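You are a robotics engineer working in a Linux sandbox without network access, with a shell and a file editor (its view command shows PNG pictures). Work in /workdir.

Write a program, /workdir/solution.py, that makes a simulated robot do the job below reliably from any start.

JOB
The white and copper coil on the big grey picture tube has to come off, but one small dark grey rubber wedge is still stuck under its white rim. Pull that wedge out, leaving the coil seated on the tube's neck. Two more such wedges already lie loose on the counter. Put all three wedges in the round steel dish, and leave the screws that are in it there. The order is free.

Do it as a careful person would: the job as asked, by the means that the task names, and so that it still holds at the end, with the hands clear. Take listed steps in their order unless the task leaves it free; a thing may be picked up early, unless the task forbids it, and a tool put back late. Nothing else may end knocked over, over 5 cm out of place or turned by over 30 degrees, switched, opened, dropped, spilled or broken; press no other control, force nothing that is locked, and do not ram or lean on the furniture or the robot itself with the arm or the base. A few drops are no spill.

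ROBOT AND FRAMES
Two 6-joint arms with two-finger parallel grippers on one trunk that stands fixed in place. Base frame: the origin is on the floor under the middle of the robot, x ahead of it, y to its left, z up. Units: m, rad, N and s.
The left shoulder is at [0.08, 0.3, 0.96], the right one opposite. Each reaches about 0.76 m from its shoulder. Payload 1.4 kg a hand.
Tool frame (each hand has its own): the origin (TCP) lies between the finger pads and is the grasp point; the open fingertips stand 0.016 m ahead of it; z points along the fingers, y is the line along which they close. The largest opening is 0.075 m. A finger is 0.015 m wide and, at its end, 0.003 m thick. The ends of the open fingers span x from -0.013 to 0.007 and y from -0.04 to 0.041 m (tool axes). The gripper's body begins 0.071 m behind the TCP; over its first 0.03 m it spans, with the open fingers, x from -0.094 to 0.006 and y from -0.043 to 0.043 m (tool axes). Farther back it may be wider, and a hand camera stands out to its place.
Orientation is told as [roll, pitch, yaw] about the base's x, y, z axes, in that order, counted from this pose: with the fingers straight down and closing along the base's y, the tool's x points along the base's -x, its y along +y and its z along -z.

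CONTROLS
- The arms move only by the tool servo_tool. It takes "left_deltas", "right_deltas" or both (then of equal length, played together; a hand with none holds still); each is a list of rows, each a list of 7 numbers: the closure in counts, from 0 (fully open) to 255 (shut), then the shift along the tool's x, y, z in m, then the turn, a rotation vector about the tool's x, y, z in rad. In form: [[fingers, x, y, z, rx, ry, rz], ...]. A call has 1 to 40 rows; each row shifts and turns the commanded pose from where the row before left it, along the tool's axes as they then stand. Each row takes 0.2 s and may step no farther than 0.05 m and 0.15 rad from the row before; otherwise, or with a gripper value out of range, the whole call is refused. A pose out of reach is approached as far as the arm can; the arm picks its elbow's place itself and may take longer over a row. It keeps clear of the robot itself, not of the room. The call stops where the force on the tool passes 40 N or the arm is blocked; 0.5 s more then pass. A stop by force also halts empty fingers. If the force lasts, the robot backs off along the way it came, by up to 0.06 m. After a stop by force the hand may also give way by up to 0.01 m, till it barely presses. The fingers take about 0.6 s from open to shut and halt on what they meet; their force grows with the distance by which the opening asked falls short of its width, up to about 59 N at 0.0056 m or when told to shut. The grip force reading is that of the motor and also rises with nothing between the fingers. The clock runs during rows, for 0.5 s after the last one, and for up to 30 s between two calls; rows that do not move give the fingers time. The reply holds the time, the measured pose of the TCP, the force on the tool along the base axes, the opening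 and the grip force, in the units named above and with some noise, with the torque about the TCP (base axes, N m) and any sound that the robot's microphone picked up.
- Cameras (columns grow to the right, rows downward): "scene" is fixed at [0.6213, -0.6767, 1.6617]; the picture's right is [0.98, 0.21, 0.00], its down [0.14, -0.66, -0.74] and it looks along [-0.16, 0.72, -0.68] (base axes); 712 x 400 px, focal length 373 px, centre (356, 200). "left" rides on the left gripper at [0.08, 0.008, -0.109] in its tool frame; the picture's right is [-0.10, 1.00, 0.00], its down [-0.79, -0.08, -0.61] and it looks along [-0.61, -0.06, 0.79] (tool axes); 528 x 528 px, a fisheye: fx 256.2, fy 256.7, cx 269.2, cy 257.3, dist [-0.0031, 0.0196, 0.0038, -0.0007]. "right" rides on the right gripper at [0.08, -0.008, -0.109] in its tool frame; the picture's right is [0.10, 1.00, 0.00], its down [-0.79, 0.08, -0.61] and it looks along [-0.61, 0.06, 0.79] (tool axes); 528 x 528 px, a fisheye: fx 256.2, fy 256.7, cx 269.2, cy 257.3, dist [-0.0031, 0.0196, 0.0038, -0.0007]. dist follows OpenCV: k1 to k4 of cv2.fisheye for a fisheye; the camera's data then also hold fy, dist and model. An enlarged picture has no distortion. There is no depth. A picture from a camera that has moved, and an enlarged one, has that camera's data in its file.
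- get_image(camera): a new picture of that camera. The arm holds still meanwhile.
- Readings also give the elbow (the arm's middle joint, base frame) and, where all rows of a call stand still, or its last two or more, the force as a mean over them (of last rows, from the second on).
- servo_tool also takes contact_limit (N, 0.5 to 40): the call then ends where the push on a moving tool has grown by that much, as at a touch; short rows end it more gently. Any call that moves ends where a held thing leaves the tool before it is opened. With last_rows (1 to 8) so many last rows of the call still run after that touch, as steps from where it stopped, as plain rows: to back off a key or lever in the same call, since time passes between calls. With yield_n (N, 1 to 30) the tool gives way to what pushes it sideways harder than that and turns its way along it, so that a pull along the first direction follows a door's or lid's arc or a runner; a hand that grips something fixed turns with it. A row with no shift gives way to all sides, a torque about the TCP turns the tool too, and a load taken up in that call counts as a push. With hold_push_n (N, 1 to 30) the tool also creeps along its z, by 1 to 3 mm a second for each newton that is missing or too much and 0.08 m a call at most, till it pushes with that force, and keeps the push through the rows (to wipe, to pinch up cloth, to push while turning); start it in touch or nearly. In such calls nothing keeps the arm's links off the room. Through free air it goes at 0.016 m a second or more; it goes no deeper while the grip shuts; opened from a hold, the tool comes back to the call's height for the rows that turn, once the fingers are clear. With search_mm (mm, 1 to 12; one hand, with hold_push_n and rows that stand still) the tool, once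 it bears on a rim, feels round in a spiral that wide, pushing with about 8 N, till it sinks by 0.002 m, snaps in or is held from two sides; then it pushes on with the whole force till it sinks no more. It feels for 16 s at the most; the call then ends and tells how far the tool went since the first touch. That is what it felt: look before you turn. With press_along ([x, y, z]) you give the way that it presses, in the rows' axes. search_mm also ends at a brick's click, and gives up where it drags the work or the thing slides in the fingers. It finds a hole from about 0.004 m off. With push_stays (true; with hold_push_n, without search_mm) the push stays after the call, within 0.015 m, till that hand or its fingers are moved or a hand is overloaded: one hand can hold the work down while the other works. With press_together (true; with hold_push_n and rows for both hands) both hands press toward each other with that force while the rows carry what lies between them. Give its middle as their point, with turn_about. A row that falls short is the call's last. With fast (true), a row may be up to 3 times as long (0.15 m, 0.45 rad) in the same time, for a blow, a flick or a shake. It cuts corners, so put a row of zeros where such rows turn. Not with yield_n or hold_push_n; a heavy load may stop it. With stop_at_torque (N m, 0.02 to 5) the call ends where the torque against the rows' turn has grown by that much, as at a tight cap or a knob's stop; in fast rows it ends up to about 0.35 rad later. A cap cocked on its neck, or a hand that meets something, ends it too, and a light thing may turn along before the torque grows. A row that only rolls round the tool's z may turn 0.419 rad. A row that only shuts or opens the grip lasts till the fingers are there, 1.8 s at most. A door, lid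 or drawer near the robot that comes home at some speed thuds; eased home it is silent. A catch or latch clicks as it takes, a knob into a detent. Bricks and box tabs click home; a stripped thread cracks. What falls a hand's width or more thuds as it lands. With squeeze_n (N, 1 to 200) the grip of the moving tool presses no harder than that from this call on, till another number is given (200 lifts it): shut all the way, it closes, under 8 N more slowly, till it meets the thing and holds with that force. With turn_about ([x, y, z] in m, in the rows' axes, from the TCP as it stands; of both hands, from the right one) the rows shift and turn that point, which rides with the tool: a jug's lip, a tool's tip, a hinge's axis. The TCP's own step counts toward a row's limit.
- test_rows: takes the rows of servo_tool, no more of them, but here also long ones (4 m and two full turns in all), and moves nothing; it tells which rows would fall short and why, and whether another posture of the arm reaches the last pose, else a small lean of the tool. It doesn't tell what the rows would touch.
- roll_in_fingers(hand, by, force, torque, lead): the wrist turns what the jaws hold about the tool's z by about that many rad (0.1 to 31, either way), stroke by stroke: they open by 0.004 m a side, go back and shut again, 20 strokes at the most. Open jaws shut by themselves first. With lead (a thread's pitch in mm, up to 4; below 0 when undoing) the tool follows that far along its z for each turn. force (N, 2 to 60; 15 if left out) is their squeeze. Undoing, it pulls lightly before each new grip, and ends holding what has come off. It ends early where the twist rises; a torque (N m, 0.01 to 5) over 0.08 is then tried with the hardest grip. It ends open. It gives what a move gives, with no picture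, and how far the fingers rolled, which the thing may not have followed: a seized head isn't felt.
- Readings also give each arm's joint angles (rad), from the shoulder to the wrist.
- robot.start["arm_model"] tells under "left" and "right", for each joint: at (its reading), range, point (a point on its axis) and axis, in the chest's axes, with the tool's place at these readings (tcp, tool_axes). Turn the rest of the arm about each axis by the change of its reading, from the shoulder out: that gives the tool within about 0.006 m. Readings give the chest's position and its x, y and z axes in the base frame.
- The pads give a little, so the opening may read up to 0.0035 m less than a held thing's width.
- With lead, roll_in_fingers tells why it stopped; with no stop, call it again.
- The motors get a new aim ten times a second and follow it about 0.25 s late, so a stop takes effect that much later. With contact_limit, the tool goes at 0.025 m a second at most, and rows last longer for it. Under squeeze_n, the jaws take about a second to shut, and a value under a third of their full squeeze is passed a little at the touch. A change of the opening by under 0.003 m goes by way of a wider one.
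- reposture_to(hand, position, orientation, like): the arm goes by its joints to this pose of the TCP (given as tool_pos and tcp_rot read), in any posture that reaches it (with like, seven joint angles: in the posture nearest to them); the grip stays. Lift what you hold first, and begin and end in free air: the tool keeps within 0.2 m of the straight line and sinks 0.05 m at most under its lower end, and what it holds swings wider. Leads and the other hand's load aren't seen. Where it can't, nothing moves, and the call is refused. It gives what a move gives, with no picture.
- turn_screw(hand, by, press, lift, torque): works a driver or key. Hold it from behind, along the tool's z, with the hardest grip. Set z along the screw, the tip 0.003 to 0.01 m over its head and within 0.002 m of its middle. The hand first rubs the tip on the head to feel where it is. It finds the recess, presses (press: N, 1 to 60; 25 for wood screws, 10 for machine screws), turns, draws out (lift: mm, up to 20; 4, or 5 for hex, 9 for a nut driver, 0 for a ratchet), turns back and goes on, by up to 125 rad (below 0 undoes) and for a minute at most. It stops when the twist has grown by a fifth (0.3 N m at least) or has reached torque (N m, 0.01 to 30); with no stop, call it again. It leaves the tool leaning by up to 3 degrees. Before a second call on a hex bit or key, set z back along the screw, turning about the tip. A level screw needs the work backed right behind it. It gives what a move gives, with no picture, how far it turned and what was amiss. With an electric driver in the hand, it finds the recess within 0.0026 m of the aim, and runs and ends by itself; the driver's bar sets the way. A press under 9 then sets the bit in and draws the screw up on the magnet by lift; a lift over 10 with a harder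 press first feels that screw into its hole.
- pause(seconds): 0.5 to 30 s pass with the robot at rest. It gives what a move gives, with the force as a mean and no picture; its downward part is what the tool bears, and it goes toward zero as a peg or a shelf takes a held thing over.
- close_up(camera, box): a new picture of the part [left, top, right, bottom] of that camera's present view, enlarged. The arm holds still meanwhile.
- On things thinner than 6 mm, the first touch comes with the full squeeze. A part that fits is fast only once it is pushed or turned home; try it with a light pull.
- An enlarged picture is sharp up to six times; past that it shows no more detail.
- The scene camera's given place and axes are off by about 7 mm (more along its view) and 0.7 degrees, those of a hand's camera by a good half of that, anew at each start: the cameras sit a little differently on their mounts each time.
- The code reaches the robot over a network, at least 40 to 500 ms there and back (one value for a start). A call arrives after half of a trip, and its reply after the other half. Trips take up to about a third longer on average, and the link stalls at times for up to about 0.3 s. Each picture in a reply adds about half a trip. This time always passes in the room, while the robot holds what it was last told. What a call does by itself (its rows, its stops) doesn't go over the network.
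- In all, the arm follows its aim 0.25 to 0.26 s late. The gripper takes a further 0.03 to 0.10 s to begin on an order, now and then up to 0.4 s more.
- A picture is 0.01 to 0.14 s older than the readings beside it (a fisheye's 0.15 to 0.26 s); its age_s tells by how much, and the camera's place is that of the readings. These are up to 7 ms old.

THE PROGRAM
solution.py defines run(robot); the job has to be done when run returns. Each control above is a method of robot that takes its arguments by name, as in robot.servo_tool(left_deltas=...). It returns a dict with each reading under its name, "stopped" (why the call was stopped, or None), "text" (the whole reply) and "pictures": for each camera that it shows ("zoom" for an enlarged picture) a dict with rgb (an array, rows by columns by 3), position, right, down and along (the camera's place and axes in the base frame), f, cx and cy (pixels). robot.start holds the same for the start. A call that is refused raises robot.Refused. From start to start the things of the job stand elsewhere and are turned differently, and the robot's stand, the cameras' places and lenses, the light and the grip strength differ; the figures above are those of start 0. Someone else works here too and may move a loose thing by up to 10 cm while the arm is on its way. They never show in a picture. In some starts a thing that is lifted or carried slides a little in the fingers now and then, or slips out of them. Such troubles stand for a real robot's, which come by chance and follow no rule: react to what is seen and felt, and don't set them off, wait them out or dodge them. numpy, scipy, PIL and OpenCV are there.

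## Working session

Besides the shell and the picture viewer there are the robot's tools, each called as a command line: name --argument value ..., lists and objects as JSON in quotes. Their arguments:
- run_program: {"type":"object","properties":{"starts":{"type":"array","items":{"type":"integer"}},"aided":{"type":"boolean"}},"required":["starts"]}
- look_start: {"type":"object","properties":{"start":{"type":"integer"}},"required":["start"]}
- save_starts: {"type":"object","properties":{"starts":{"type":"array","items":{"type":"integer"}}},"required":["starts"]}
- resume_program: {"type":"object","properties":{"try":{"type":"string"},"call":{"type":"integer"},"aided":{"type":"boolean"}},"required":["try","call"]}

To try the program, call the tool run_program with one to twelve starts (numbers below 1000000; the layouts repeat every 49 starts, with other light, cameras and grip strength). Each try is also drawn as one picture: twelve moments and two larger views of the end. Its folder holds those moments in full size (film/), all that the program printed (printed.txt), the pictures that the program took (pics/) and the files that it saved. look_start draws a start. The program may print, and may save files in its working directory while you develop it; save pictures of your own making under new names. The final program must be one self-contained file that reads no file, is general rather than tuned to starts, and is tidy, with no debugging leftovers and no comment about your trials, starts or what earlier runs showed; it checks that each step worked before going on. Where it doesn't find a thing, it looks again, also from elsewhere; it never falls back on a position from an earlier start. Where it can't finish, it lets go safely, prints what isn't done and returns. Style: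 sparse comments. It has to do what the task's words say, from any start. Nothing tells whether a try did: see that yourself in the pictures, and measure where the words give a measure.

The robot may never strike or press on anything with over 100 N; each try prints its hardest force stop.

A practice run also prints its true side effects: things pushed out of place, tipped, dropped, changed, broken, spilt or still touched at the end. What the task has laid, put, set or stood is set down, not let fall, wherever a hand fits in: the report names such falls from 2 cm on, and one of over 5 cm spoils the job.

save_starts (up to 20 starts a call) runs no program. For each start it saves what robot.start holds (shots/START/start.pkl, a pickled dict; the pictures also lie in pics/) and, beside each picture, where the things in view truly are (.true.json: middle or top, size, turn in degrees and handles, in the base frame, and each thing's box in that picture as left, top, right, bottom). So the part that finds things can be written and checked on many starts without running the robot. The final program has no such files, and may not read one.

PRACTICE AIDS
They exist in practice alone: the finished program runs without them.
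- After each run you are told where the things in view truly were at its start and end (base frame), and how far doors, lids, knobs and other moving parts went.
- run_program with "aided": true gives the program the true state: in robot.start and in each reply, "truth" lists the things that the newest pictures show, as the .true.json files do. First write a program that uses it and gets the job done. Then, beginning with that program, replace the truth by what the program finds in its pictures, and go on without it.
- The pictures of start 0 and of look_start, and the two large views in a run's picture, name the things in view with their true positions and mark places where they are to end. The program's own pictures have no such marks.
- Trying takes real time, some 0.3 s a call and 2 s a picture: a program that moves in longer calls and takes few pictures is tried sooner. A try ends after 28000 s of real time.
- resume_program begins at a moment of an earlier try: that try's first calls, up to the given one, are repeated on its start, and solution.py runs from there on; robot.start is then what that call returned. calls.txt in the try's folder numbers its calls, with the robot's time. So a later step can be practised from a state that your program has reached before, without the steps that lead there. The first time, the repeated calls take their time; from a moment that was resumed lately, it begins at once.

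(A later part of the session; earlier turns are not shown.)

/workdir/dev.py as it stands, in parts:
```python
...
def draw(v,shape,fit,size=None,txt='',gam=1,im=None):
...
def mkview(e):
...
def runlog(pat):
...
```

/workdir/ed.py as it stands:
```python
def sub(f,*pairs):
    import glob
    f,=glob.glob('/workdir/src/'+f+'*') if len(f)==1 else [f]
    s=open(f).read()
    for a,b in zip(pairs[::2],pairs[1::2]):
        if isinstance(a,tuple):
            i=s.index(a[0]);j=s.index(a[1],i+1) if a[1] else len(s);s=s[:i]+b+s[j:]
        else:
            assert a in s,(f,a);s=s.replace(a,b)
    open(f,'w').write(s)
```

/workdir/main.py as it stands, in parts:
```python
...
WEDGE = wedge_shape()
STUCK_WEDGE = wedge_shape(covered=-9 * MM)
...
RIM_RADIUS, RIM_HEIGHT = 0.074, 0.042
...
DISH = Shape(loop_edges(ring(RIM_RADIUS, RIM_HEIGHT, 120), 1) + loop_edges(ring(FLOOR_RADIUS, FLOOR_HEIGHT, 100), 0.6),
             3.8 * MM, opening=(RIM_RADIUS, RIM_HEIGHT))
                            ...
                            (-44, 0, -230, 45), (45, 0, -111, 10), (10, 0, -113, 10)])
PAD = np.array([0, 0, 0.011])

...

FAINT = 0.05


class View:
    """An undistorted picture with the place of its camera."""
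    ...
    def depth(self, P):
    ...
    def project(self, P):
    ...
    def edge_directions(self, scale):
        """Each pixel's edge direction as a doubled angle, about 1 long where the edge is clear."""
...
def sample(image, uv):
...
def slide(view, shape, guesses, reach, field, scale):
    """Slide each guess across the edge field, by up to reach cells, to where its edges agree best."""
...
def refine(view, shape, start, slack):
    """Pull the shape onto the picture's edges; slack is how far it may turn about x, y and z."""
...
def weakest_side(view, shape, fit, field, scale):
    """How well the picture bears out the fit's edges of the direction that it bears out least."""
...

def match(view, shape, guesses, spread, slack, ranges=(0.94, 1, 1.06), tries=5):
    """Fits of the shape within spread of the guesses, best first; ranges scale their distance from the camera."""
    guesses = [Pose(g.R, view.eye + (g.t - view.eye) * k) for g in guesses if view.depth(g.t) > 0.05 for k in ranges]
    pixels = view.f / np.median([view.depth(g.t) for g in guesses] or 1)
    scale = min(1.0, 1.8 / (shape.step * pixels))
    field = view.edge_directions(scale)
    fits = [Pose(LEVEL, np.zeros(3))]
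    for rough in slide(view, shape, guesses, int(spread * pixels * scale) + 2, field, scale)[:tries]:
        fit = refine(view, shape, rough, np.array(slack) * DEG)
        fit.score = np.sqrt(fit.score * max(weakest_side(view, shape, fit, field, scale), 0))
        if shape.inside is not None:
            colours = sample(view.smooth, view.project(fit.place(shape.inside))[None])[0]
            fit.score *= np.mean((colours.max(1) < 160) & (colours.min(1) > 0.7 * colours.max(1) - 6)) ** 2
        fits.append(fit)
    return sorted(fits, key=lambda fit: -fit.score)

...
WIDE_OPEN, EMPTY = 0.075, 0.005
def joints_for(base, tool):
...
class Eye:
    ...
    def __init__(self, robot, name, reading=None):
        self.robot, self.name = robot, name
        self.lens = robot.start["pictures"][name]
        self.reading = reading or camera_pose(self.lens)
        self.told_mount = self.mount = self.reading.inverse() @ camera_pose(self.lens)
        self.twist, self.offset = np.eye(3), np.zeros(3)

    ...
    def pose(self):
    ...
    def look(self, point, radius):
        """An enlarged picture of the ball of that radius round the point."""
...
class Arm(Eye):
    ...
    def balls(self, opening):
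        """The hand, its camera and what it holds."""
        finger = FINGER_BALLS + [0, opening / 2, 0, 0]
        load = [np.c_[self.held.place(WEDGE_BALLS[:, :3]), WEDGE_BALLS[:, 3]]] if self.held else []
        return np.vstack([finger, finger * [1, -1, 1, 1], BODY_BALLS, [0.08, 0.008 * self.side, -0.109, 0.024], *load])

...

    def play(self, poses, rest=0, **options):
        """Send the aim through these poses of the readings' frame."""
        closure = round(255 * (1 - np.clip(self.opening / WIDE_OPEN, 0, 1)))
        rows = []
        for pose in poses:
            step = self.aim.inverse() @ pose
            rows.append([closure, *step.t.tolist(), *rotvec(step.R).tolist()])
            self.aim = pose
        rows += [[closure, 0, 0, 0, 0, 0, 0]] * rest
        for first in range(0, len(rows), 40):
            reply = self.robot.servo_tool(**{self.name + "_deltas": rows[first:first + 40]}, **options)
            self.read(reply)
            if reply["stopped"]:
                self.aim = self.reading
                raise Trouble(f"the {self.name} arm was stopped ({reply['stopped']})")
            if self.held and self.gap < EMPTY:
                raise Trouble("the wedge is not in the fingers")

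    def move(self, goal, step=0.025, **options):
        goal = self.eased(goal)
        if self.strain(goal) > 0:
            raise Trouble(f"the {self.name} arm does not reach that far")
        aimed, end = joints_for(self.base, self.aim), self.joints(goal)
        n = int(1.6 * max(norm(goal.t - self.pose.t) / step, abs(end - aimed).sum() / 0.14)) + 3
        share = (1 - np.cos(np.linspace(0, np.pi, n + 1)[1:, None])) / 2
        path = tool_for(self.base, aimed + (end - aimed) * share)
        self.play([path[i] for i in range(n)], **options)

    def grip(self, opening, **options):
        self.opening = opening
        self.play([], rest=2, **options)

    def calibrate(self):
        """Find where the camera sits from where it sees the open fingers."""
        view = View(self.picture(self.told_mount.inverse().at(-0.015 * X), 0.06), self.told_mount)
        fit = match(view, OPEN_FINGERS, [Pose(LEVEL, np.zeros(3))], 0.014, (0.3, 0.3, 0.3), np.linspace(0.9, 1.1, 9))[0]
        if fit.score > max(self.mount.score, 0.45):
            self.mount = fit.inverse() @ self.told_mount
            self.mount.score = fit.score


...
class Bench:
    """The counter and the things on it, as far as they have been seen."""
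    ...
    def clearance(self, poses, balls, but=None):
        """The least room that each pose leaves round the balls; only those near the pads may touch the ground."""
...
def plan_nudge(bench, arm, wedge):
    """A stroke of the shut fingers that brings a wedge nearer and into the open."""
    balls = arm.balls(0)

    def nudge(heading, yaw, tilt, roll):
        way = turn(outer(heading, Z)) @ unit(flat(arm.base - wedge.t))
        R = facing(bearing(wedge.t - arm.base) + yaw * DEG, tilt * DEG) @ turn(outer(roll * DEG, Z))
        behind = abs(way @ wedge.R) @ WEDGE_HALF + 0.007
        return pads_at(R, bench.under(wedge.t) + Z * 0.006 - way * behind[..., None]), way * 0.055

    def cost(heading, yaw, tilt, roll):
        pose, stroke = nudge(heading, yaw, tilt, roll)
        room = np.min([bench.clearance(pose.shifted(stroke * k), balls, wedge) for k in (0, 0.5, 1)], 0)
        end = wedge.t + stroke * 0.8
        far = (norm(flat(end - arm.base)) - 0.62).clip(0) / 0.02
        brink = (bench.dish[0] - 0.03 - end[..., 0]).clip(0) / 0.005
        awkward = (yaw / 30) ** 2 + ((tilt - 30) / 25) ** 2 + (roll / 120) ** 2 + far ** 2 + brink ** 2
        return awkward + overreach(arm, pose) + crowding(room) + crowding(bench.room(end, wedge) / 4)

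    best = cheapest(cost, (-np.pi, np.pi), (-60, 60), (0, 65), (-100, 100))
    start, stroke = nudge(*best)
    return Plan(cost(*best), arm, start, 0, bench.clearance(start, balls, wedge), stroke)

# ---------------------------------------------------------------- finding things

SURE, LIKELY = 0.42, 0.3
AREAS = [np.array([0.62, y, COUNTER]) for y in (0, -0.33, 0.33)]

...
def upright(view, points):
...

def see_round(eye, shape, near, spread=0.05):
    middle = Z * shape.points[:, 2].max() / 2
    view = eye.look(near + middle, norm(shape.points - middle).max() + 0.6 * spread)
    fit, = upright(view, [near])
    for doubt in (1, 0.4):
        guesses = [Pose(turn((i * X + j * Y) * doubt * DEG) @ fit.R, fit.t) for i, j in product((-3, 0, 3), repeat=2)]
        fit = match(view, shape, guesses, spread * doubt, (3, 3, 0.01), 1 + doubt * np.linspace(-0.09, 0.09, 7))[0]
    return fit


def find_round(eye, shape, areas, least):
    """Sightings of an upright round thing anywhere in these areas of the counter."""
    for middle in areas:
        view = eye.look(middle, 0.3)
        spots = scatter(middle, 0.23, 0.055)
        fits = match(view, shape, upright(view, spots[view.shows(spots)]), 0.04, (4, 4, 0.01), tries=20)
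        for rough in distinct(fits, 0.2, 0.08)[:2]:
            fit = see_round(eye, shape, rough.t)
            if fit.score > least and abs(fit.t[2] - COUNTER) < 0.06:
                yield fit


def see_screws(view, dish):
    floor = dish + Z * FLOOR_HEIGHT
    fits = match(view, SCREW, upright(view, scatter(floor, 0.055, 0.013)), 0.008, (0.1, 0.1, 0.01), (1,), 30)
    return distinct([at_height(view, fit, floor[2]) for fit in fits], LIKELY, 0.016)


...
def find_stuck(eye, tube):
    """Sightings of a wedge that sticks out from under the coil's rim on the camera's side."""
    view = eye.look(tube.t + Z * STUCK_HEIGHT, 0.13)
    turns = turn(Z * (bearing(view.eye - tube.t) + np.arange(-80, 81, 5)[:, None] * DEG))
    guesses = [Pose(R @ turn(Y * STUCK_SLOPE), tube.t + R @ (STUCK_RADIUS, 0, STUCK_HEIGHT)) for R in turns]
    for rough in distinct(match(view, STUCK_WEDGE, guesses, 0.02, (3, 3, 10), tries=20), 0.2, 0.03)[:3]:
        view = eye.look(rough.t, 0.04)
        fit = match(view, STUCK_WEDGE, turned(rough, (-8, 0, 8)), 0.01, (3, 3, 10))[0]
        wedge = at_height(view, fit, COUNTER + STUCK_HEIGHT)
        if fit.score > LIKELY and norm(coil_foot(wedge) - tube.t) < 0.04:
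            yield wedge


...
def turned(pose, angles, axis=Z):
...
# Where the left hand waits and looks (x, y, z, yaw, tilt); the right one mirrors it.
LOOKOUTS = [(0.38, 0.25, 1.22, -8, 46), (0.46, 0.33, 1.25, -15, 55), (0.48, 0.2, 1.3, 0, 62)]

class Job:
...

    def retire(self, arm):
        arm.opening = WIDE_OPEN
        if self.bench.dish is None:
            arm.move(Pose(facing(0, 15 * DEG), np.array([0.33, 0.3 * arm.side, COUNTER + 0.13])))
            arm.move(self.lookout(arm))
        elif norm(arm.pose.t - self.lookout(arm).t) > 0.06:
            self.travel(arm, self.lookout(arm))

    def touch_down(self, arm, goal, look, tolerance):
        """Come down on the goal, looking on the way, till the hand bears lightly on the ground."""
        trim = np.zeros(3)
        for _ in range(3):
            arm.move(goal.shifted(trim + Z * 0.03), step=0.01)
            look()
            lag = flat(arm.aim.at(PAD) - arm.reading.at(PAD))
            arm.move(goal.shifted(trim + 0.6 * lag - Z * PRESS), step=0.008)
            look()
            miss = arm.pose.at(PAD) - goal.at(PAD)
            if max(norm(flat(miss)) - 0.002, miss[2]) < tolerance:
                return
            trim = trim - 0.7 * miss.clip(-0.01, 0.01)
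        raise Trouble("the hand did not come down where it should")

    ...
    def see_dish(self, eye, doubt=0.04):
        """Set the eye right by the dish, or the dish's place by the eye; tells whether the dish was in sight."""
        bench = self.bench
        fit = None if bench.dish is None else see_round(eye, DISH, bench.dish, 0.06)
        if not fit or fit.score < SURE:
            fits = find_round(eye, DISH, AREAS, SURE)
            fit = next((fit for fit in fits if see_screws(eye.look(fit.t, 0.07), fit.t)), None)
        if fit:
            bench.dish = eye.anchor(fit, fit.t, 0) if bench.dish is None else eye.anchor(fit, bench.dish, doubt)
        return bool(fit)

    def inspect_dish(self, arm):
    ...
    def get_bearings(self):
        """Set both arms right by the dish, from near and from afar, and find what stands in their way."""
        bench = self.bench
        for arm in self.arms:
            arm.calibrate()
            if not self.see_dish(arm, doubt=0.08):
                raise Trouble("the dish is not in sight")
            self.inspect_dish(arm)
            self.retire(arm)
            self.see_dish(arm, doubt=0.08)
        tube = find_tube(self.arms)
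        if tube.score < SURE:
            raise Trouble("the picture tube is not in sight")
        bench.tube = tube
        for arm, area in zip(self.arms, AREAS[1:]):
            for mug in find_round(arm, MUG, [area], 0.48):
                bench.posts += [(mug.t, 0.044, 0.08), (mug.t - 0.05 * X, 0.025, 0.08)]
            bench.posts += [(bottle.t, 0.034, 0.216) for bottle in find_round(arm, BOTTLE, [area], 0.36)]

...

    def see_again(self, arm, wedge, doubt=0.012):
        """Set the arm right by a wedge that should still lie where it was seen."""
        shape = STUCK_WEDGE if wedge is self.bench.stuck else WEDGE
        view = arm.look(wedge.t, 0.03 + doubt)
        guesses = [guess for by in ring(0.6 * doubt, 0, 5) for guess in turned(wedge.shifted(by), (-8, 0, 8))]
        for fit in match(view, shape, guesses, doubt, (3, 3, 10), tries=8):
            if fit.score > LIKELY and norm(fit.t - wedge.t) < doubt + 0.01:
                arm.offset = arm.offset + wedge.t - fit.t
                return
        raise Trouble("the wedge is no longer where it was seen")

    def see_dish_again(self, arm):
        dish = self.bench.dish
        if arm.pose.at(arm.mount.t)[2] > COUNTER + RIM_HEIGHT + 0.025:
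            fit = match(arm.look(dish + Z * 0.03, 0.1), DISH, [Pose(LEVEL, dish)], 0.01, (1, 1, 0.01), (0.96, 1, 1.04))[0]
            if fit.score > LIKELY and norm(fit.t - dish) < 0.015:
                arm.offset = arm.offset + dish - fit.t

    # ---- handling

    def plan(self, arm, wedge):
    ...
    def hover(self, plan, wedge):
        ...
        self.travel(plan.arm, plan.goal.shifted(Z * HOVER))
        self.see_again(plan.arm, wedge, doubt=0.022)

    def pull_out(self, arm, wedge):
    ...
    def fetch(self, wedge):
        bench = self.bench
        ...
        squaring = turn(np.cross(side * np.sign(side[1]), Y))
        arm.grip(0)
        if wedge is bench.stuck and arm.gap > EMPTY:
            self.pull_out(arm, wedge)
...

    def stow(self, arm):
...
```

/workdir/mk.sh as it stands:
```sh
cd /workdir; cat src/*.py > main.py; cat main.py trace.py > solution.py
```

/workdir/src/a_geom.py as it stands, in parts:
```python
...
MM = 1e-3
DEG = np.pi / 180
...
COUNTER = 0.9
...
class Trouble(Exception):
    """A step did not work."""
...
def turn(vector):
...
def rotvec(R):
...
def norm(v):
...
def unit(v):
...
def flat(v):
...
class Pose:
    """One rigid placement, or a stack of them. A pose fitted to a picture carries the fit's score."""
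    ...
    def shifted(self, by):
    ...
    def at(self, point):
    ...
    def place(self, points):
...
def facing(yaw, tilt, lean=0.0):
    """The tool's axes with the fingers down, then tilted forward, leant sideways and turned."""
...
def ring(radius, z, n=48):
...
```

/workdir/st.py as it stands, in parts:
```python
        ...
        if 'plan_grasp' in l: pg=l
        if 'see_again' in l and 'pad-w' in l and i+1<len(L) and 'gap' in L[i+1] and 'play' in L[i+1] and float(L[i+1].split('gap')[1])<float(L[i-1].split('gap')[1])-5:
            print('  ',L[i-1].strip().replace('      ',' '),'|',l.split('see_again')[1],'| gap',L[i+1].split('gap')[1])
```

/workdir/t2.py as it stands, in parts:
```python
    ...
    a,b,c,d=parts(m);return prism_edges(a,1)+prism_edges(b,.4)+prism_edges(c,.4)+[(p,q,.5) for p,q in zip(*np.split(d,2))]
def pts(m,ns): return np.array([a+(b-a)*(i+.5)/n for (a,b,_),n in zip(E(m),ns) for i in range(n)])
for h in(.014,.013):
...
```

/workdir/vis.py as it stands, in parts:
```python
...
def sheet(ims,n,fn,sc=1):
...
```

View /workdir/v/a.png

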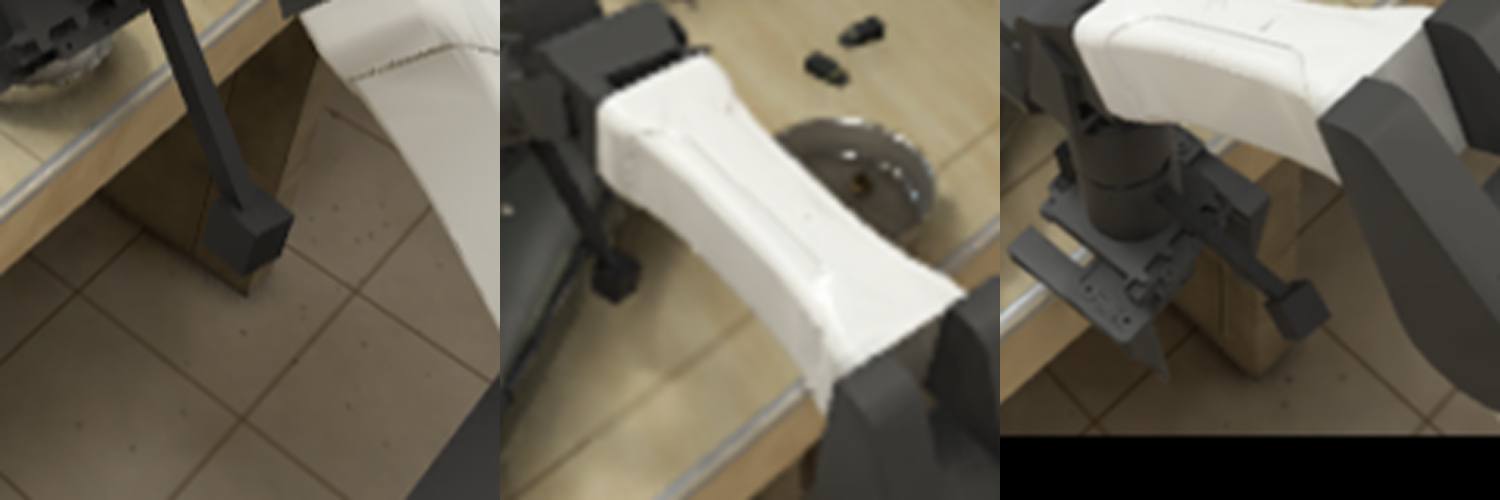

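```bash
cd /workdir && cat > e.py <<'E'
from ed import sub
sub('c',('def match(',None),'''def match(view, shape, guesses, spread, slack, ranges=(0.94, 1, 1.06), tries=2):
    """Fits of the shape within spread of the guesses, best first; ranges scale their distance from the camera."""
    guesses = [guess for guess in guesses if view.depth(guess.t) > 0.05]
    pixels = view.f / np.median([view.depth(guess.t) for guess in guesses] or 1)
    scale = min(1.0, 1.8 / (shape.step * pixels))
    field = view.edge_directions(scale)
    fits = [Pose(LEVEL, np.zeros(3))]
    for k in ranges:
        moved = [guess.shifted((guess.t - view.eye) * (k - 1)) for guess in guesses]
        for rough in slide(view, shape, moved, int(spread * pixels * scale) + 2, field, scale)[:tries]:
            fit = refine(view, shape, rough, np.array(slack) * DEG)
            fit.score = np.sqrt(fit.score * max(weakest_side(view, shape, fit, field, scale), 0))
            if shape.inside is not None:
                colours = sample(view.smooth, view.project(fit.place(shape.inside))[None])[0]
                fit.score *= np.mean((colours.max(1) < 160) & (colours.min(1) > 0.7 * colours.max(1) - 6)) ** 2
            fits.append(fit)
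    return sorted(fits, key=lambda fit: -fit.score)


''','FAINT = 0.05\n','''FAINT = 0.05
# How far a fit may turn about x, y and z, in degrees.
FREE, TILTING, RIGID = (3, 3, 10), (3, 3, 0.01), (0.05, 0.05, 0.05)
''')
sub('d','0.014, (0.3, 0.3, 0.3), np.linspace(0.9, 1.1, 9))[0]','0.014, (0.3, 0.3, 0.3), np.linspace(0.9, 1.1, 9))[0]',
 'BODY_BALLS, [0.08, 0.008 * self.side, -0.109, 0.024], *load]','BODY_BALLS, CAMERA_BALLS * [1, self.side, 1, 1], *load]')
sub('b','PAD = np.array([0, 0, 0.011])','CAMERA_BALLS = MM * np.array([(80, 8, -109, 24), (90, 8, -124, 24)])\nPAD = np.array([0, 0, 0.011])')
sub('f','bench.clearance(start, balls, wedge), stroke)\n','bench.clearance(start, balls, wedge), stroke)\n\n')
sub('g',('# ---','SURE'),'\n# ---------------------------------------------------------------- finding things\n\n',
('def see_round','def find_round'),'''def see_round(eye, shape, near, spread, range_doubt):
    middle = Z * shape.points[:, 2].max() / 2
    view = eye.look(near + middle, norm(shape.points - middle).max() + 0.6 * spread)
    fit, = upright(view, [near])
    for share in (1, 0.4):
        guesses = [Pose(turn((i * X + j * Y) * share * DEG) @ fit.R, fit.t) for i, j in product((-3, 0, 3), repeat=2)]
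        fit = match(view, shape, guesses, spread * share, TILTING, 1 + share * range_doubt * np.linspace(-1, 1, 7))[0]
    return fit


''','0.04, (4, 4, 0.01), tries=20)','0.04, TILTING, (0.86, 0.93, 1, 1.07), 6)',
'see_round(eye, shape, rough.t)','see_round(eye, shape, rough.t, 0.06, 0.18)',
'(0.1, 0.1, 0.01)','RIGID','(3, 3, 10), tries=20)','FREE, tries=7)','(3, 3, 10)','FREE')
sub('h','see_round(eye, DISH, bench.dish, 0.06)','see_round(eye, DISH, bench.dish, 0.06, 0.09)',
('LOOKOUTS =','\n\n\nclass'),'LOOKOUTS = [(0.38, 0.25, 1.22, -8, 46), (0.41, 0.17, 1.17, 3, 36), (0.37, 0.33, 1.2, -20, 42)]',
'''            arm.move(Pose(facing(0, 15 * DEG), np.array([0.33, 0.3 * arm.side, COUNTER + 0.13])))
''','''            if arm.pose.t[2] < COUNTER:
                arm.move(Pose(facing(0, 15 * DEG), flat(arm.pose.t) + (0.02, 0, COUNTER + 0.13)))
''',
'''    def retire(self, arm):
        arm.opening = WIDE_OPEN
''','''    def retire(self, arm):
        arm.opening = WIDE_OPEN
''',
'''        bench = self.bench
        for arm in self.arms:
            arm.calibrate()
''','''        bench = self.bench = Bench()
        for arm in self.arms[::(-1) ** self.setbacks]:
            arm.twist, arm.offset = np.eye(3), np.zeros(3)
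            arm.calibrate()
''',
'''        bench = self.bench
        for arm in self.arms:
            if arm.held:
                self.stow(arm)
        for arm in self.arms:
            self.retire(arm)
        if not bench.tube:
            self.get_bearings()
''','''        for arm in self.arms:
            if arm.held:
                self.stow(arm)
        for arm in self.arms:
            self.retire(arm)
        if not self.bench.tube:
            self.get_bearings()
        bench = self.bench
''',
('    def see_again','    # ---- handling'),'''    def see_again(self, arm, wedge, doubt=0.012, slack=RIGID):
        """Set the arm right by a wedge; tells whether it still lies where it was seen."""
        shape = STUCK_WEDGE if wedge is self.bench.stuck else WEDGE
        view = arm.look(wedge.t, 0.03 + doubt)
        turns = (-slack[2], 0, slack[2])
        guesses = [guess for by in ring(0.6 * doubt, 0, 5) for guess in turned(wedge.shifted(by), turns)]
        for fit in match(view, shape, guesses, doubt, slack, tries=4):
            if fit.score > LIKELY and norm(fit.t - wedge.t) < doubt + 0.01:
                arm.offset, wedge.R = arm.offset + wedge.t - fit.t, fit.R
                return True
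        return False

    def see_dish_again(self, arm):
        dish = self.bench.dish
        if arm.pose.at(arm.mount.t)[2] < COUNTER + RIM_HEIGHT + 0.025:
            return True
        fit = match(arm.look(dish + Z * 0.03, 0.1), DISH, [Pose(LEVEL, dish)], 0.01, TILTING, (0.96, 1, 1.04))[0]
        there = fit.score > LIKELY and norm(fit.t - dish) < 0.015
        if there:
            arm.offset = arm.offset + dish - fit.t
        return there

''',
'''step=0.01)
            look()
''','''step=0.01)
            if not look():
                raise Trouble("what the hand goes for is no longer where it was seen")
''',
'''        self.see_again(plan.arm, wedge, doubt=0.022)
''','''        if not self.see_again(plan.arm, wedge, 0.022, FREE):
            raise Trouble("the wedge is no longer where it was seen")
''',
'''        arm.grip(0)
''','''        arm.grip(0, sink=0.004)
''')
sub('d','''    def grip(self, opening, **options):
        self.opening = opening
        self.play([], rest=2, **options)
''','''    def grip(self, opening, sink=0.0):
        self.opening = opening
        self.play([self.aim.shifted(-Z * sink)], rest=2)
''','def play(self, poses, rest=0, **options)','def play(self, poses, rest=0)',', **options)\n            self.read',')\n            self.read','step=0.025, **options','step=0.025','range(n)], **options)','range(n)])')
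E
python e.py; sh mk.sh; cat > s12.py <<'E'
# replay see_again sequences with the orientation held
from dev import *
ims=[];prev=None
for e in runlog(sys.argv[1]):
    if e['who']!='see_again': prev=None;continue
    s,R,t,sc=e['fits'][0];v=mkview(e);shape=getattr(main,s)
    if prev is None: prev=R;continue
    if sc<.2: continue
    w=Pose(prev,t);g=[g for by in ring(0.007,0,5) for g in turned(w.shifted(by),(0,))]
    f=match(v,shape,g,.012,RIGID,tries=4)[0]
    d=norm(rotvec(R@prev.T))/DEG
    print(e['name'],s[:2],'old %.2f new %.2f turn %.0f'%(sc,f.score,d),((f.t-t)@prev/MM).round()) if d>5 or f.score<.38 else None
    if d>7 or f.score<.33: ims.append(draw(v,shape,f,(260,260),'',.6)[::-1,::-1].copy());cv2.putText(ims[-1],e['name']+' %.2f'%f.score,(3,14),0,.45,(0,255,255),1)
sheet(ims[:24],6,'v/a.png')
E
python s12.py '01[78]*'
```

```text
22:31 ST old 0.37 new 0.34 turn 3 [-1.  1.  0.]
1:43 WE old 0.63 new 0.55 turn 11 [ 2. -4.  3.]
1:45 WE old 0.54 new 0.56 turn 10 [12. -5.  4.]
1:46 WE old 0.59 new 0.59 turn 9 [ 2. -4.  2.]
1:47 WE old 0.61 new 0.53 turn 10 [ 1. -3.  3.]
20:31 ST old 0.32 new 0.30 turn 7 [-2. -2. -0.]
20:63 WE old 0.53 new 0.44 turn 8 [-0. -2.  0.]
4:32 ST old 0.31 new 0.31 turn 6 [-5. -1. -1.]
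6:32 ST old 0.36 new 0.37 turn 3 [-1. -1. -2.]
6:45 WE old 0.56 new 0.52 turn 5 [-0.  6. -1.]
6:46 WE old 0.56 new 0.53 turn 6 [-1.  2. -1.]
6:47 WE old 0.55 new 0.52 turn 6 [-0.  7. -1.]
```

View /workdir/v/a.png

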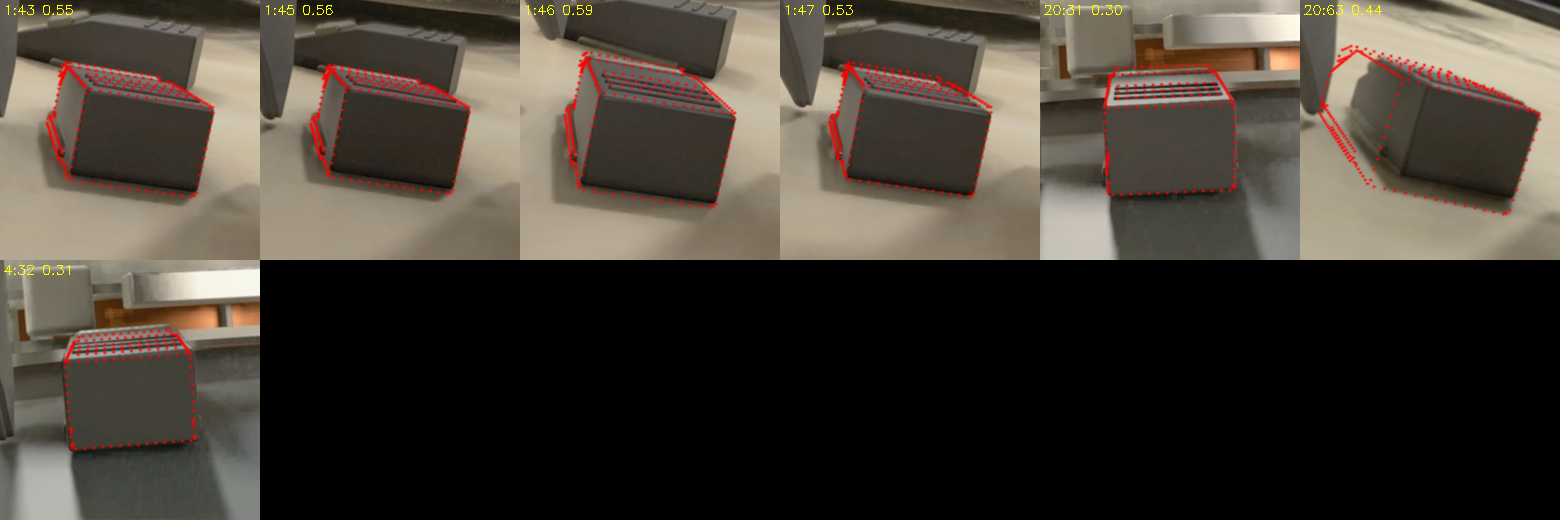

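```bash
cd /workdir && cat > e.py <<'E'
from ed import sub
sub('h','doubt=0.012, slack=RIGID','doubt=0.006, slack=RIGID','0.03 + doubt)','0.033 + doubt)',
'doubt, slack, tries=4):','doubt, slack, 1 + doubt * np.array([-3, 0, 3]), 4):','< doubt + 0.01:','< 1.5 * doubt:')
E
python e.py; sh mk.sh; grep -h "see_dish_again" runs/01[78]*/trace.txt | awk '{print $3}' | sort | uniq -c | tr '\n' ' '; cat > s13.py <<'E'
from dev import *
class A: pass
for x,y,z,yaw,tilt in LOOKOUTS:
    p=Pose(facing(yaw*DEG,tilt*DEG),np.array([x,y,z]));print(joints_for(np.array([.06,.3,.96]),p))
    cam=p.at(np.array([.08,.008,-.109]));al=p.R@[-.61,-.06,.79];ri=p.R@[-.1,1,0];dn=p.R@[-.79,-.08,-.61]
    for d in ([.47,-.11,.92],[.47,.11,.92],[.57,0,.92],[.65,.22,1.05]):
        v=unit(d-cam);a=np.arccos(v@al);print('   ',cam,(a*256*unit(np.array([v@ri,v@dn]))).round())
E
python s13.py
```

```text
      1 0.01       1 0.26       1 0.35       1 0.36       1 0.37       1 0.38       1 0.39       4 0.40       1 0.41       1 0.42       4 0.44       2 0.45       1 0.46       5 0.47       2 0.48       3 0.49       8 0.50       1 0.51       5 0.52       4 0.53       3 0.54       1 0.55       2 0.56       4 0.57       5 0.58       2 0.59       1 0.60 [-0.1608  0.0041  0.686   1.4085  0.0152 -0.0147]
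    [0.2484 0.2766 1.2382] [-193. -140.]
    [0.2484 0.2766 1.2382] [ -96. -191.]
    [0.2484 0.2766 1.2382] [-120. -136.]
    [0.2484 0.2766 1.2382] [  9. -84.]
[-0.4334  0.3176  0.4484  1.5643  0.278  -0.4036]
    [0.281  0.1712 1.2112] [-195. -138.]
    [0.281  0.1712 1.2112] [ -58. -176.]
    [0.281  0.1712 1.2112] [-111. -114.]
    [0.281  0.1712 1.2112] [ 32. -34.]
[ 0.2362  0.0408  0.6868  1.5299 -0.3786  0.4576]
    [0.2483 0.3828 1.2275] [-173.  -93.]
    [0.2483 0.3828 1.2275] [-106. -139.]
    [0.2483 0.3828 1.2275] [-110.  -94.]
    [0.2483 0.3828 1.2275] [  3. -54.]
```

```bash
cd /workdir && sed -i 's/(0.41, 0.17, 1.17, 3, 36), (0.37, 0.33, 1.2, -20, 42)/(0.41, 0.17, 1.17, 0, 44), (0.37, 0.33, 1.2, -20, 48)/' src/h_job.py; sh mk.sh; grep -B3 -A2 "see_dish_again 0.[012]" runs/01[78]*/trace.txt | cut -c6-170; python - <<'E'
from dev import *
ims=[]
for e in runlog('01[78]*'):
    if e['who']=='see_dish_again' and e['fits'][0][3]<.37:
        s,R,t,sc=e['fits'][0];im=draw(mkview(e),DISH,Pose(R,t),None,'',.7)[::-1,::-1].copy();cv2.putText(im,e['name']+' %.2f'%sc,(3,24),0,.8,(0,255,255),1);ims.append(im)
sheet(ims,4,'v/a.png',.7)
E
```

```text
018_start27/trace.txt- 88.0      play left pad [ 0.487 -0.12   0.952] [-78.  40.   9.] lag [-2. -4.  0.] F [1.8, -1.0, 0.6] gap 17.5
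018_start27/trace.txt- 88.0      see_dish_again 0.52 offset [ 1.  6. -6.]
018_start27/trace.txt- 91.1      play left pad [ 0.489 -0.127  0.923] [-78.  39.   8.] lag [ -4.  -0. -12.] F [9.7, -8.4, 6.5] gap 17.5
018_start27/trace.txt: 91.1      see_dish_again 0.26 offset [ 1.  6. -6.]
018_start27/trace.txt- 93.0    play left pad [ 0.492 -0.127  0.924] [-78.  39.   8.] lag [ -7.   0. -13.] F [1.6, -0.7, 1.5] gap 26.5
018_start27/trace.txt- 95.6    play left pad [ 0.493 -0.127  0.969] [-77.  43.  11.] lag [-1.  0. 10.] F [8.1, -7.1, 3.8] gap 26.5

018_start4/trace.txt- 95.5      play left pad [ 0.538 -0.071  0.958] [-79.  40.  11.] lag [-1. -1. -4.] F [-10.5, 7.3, -4.4] gap 18.0
018_start4/trace.txt- 95.5      see_dish_again 0.54 offset [ 0.  9. -9.]
018_start4/trace.txt- 98.8      play left pad [ 0.537 -0.073  0.927] [-79.  39.  10.] lag [ -1.   0. -15.] F [6.5, -3.9, 6.0] gap 18.0
018_start4/trace.txt: 98.8      see_dish_again 0.01 offset [ 0.  9. -9.]
018_start4/trace.txt-100.2    play left pad [ 0.537 -0.074  0.925] [-79.  39.  10.] lag [ -1.   1. -13.] F [-2.6, 2.8, 0.6] gap 26.9
018_start4/trace.txt-102.7    play left pad [ 0.538 -0.074  0.979] [-79.  42.  12.] lag [-1.  0.  1.] F [-1.4, 1.1, -0.3] gap 26.9
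```

View /workdir/v/a.png

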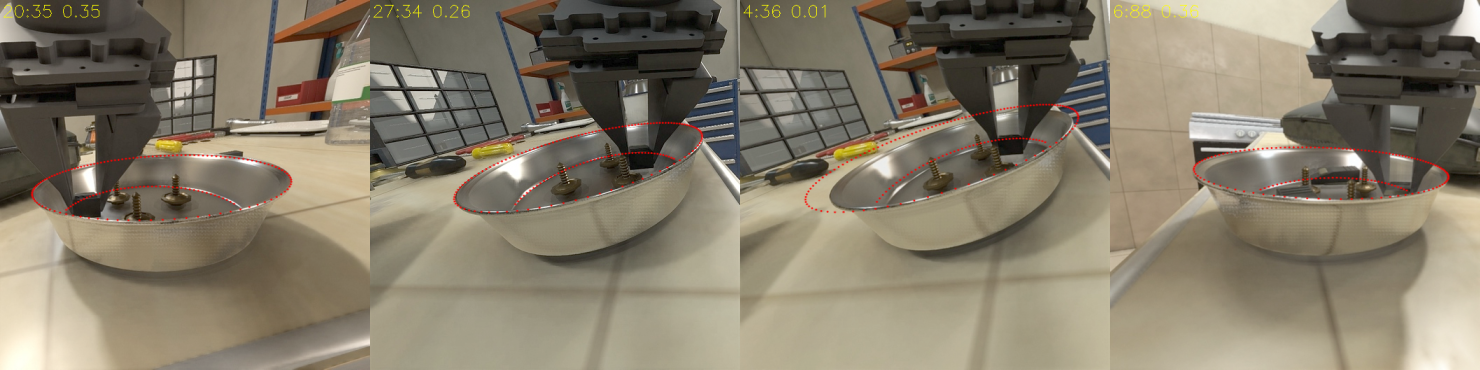

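```bash
cd /workdir && sed -i 's/COUNTER + RIM_HEIGHT + 0.025/COUNTER + RIM_HEIGHT + 0.035/' src/h_job.py; sh mk.sh
```

```text
(no output)
```

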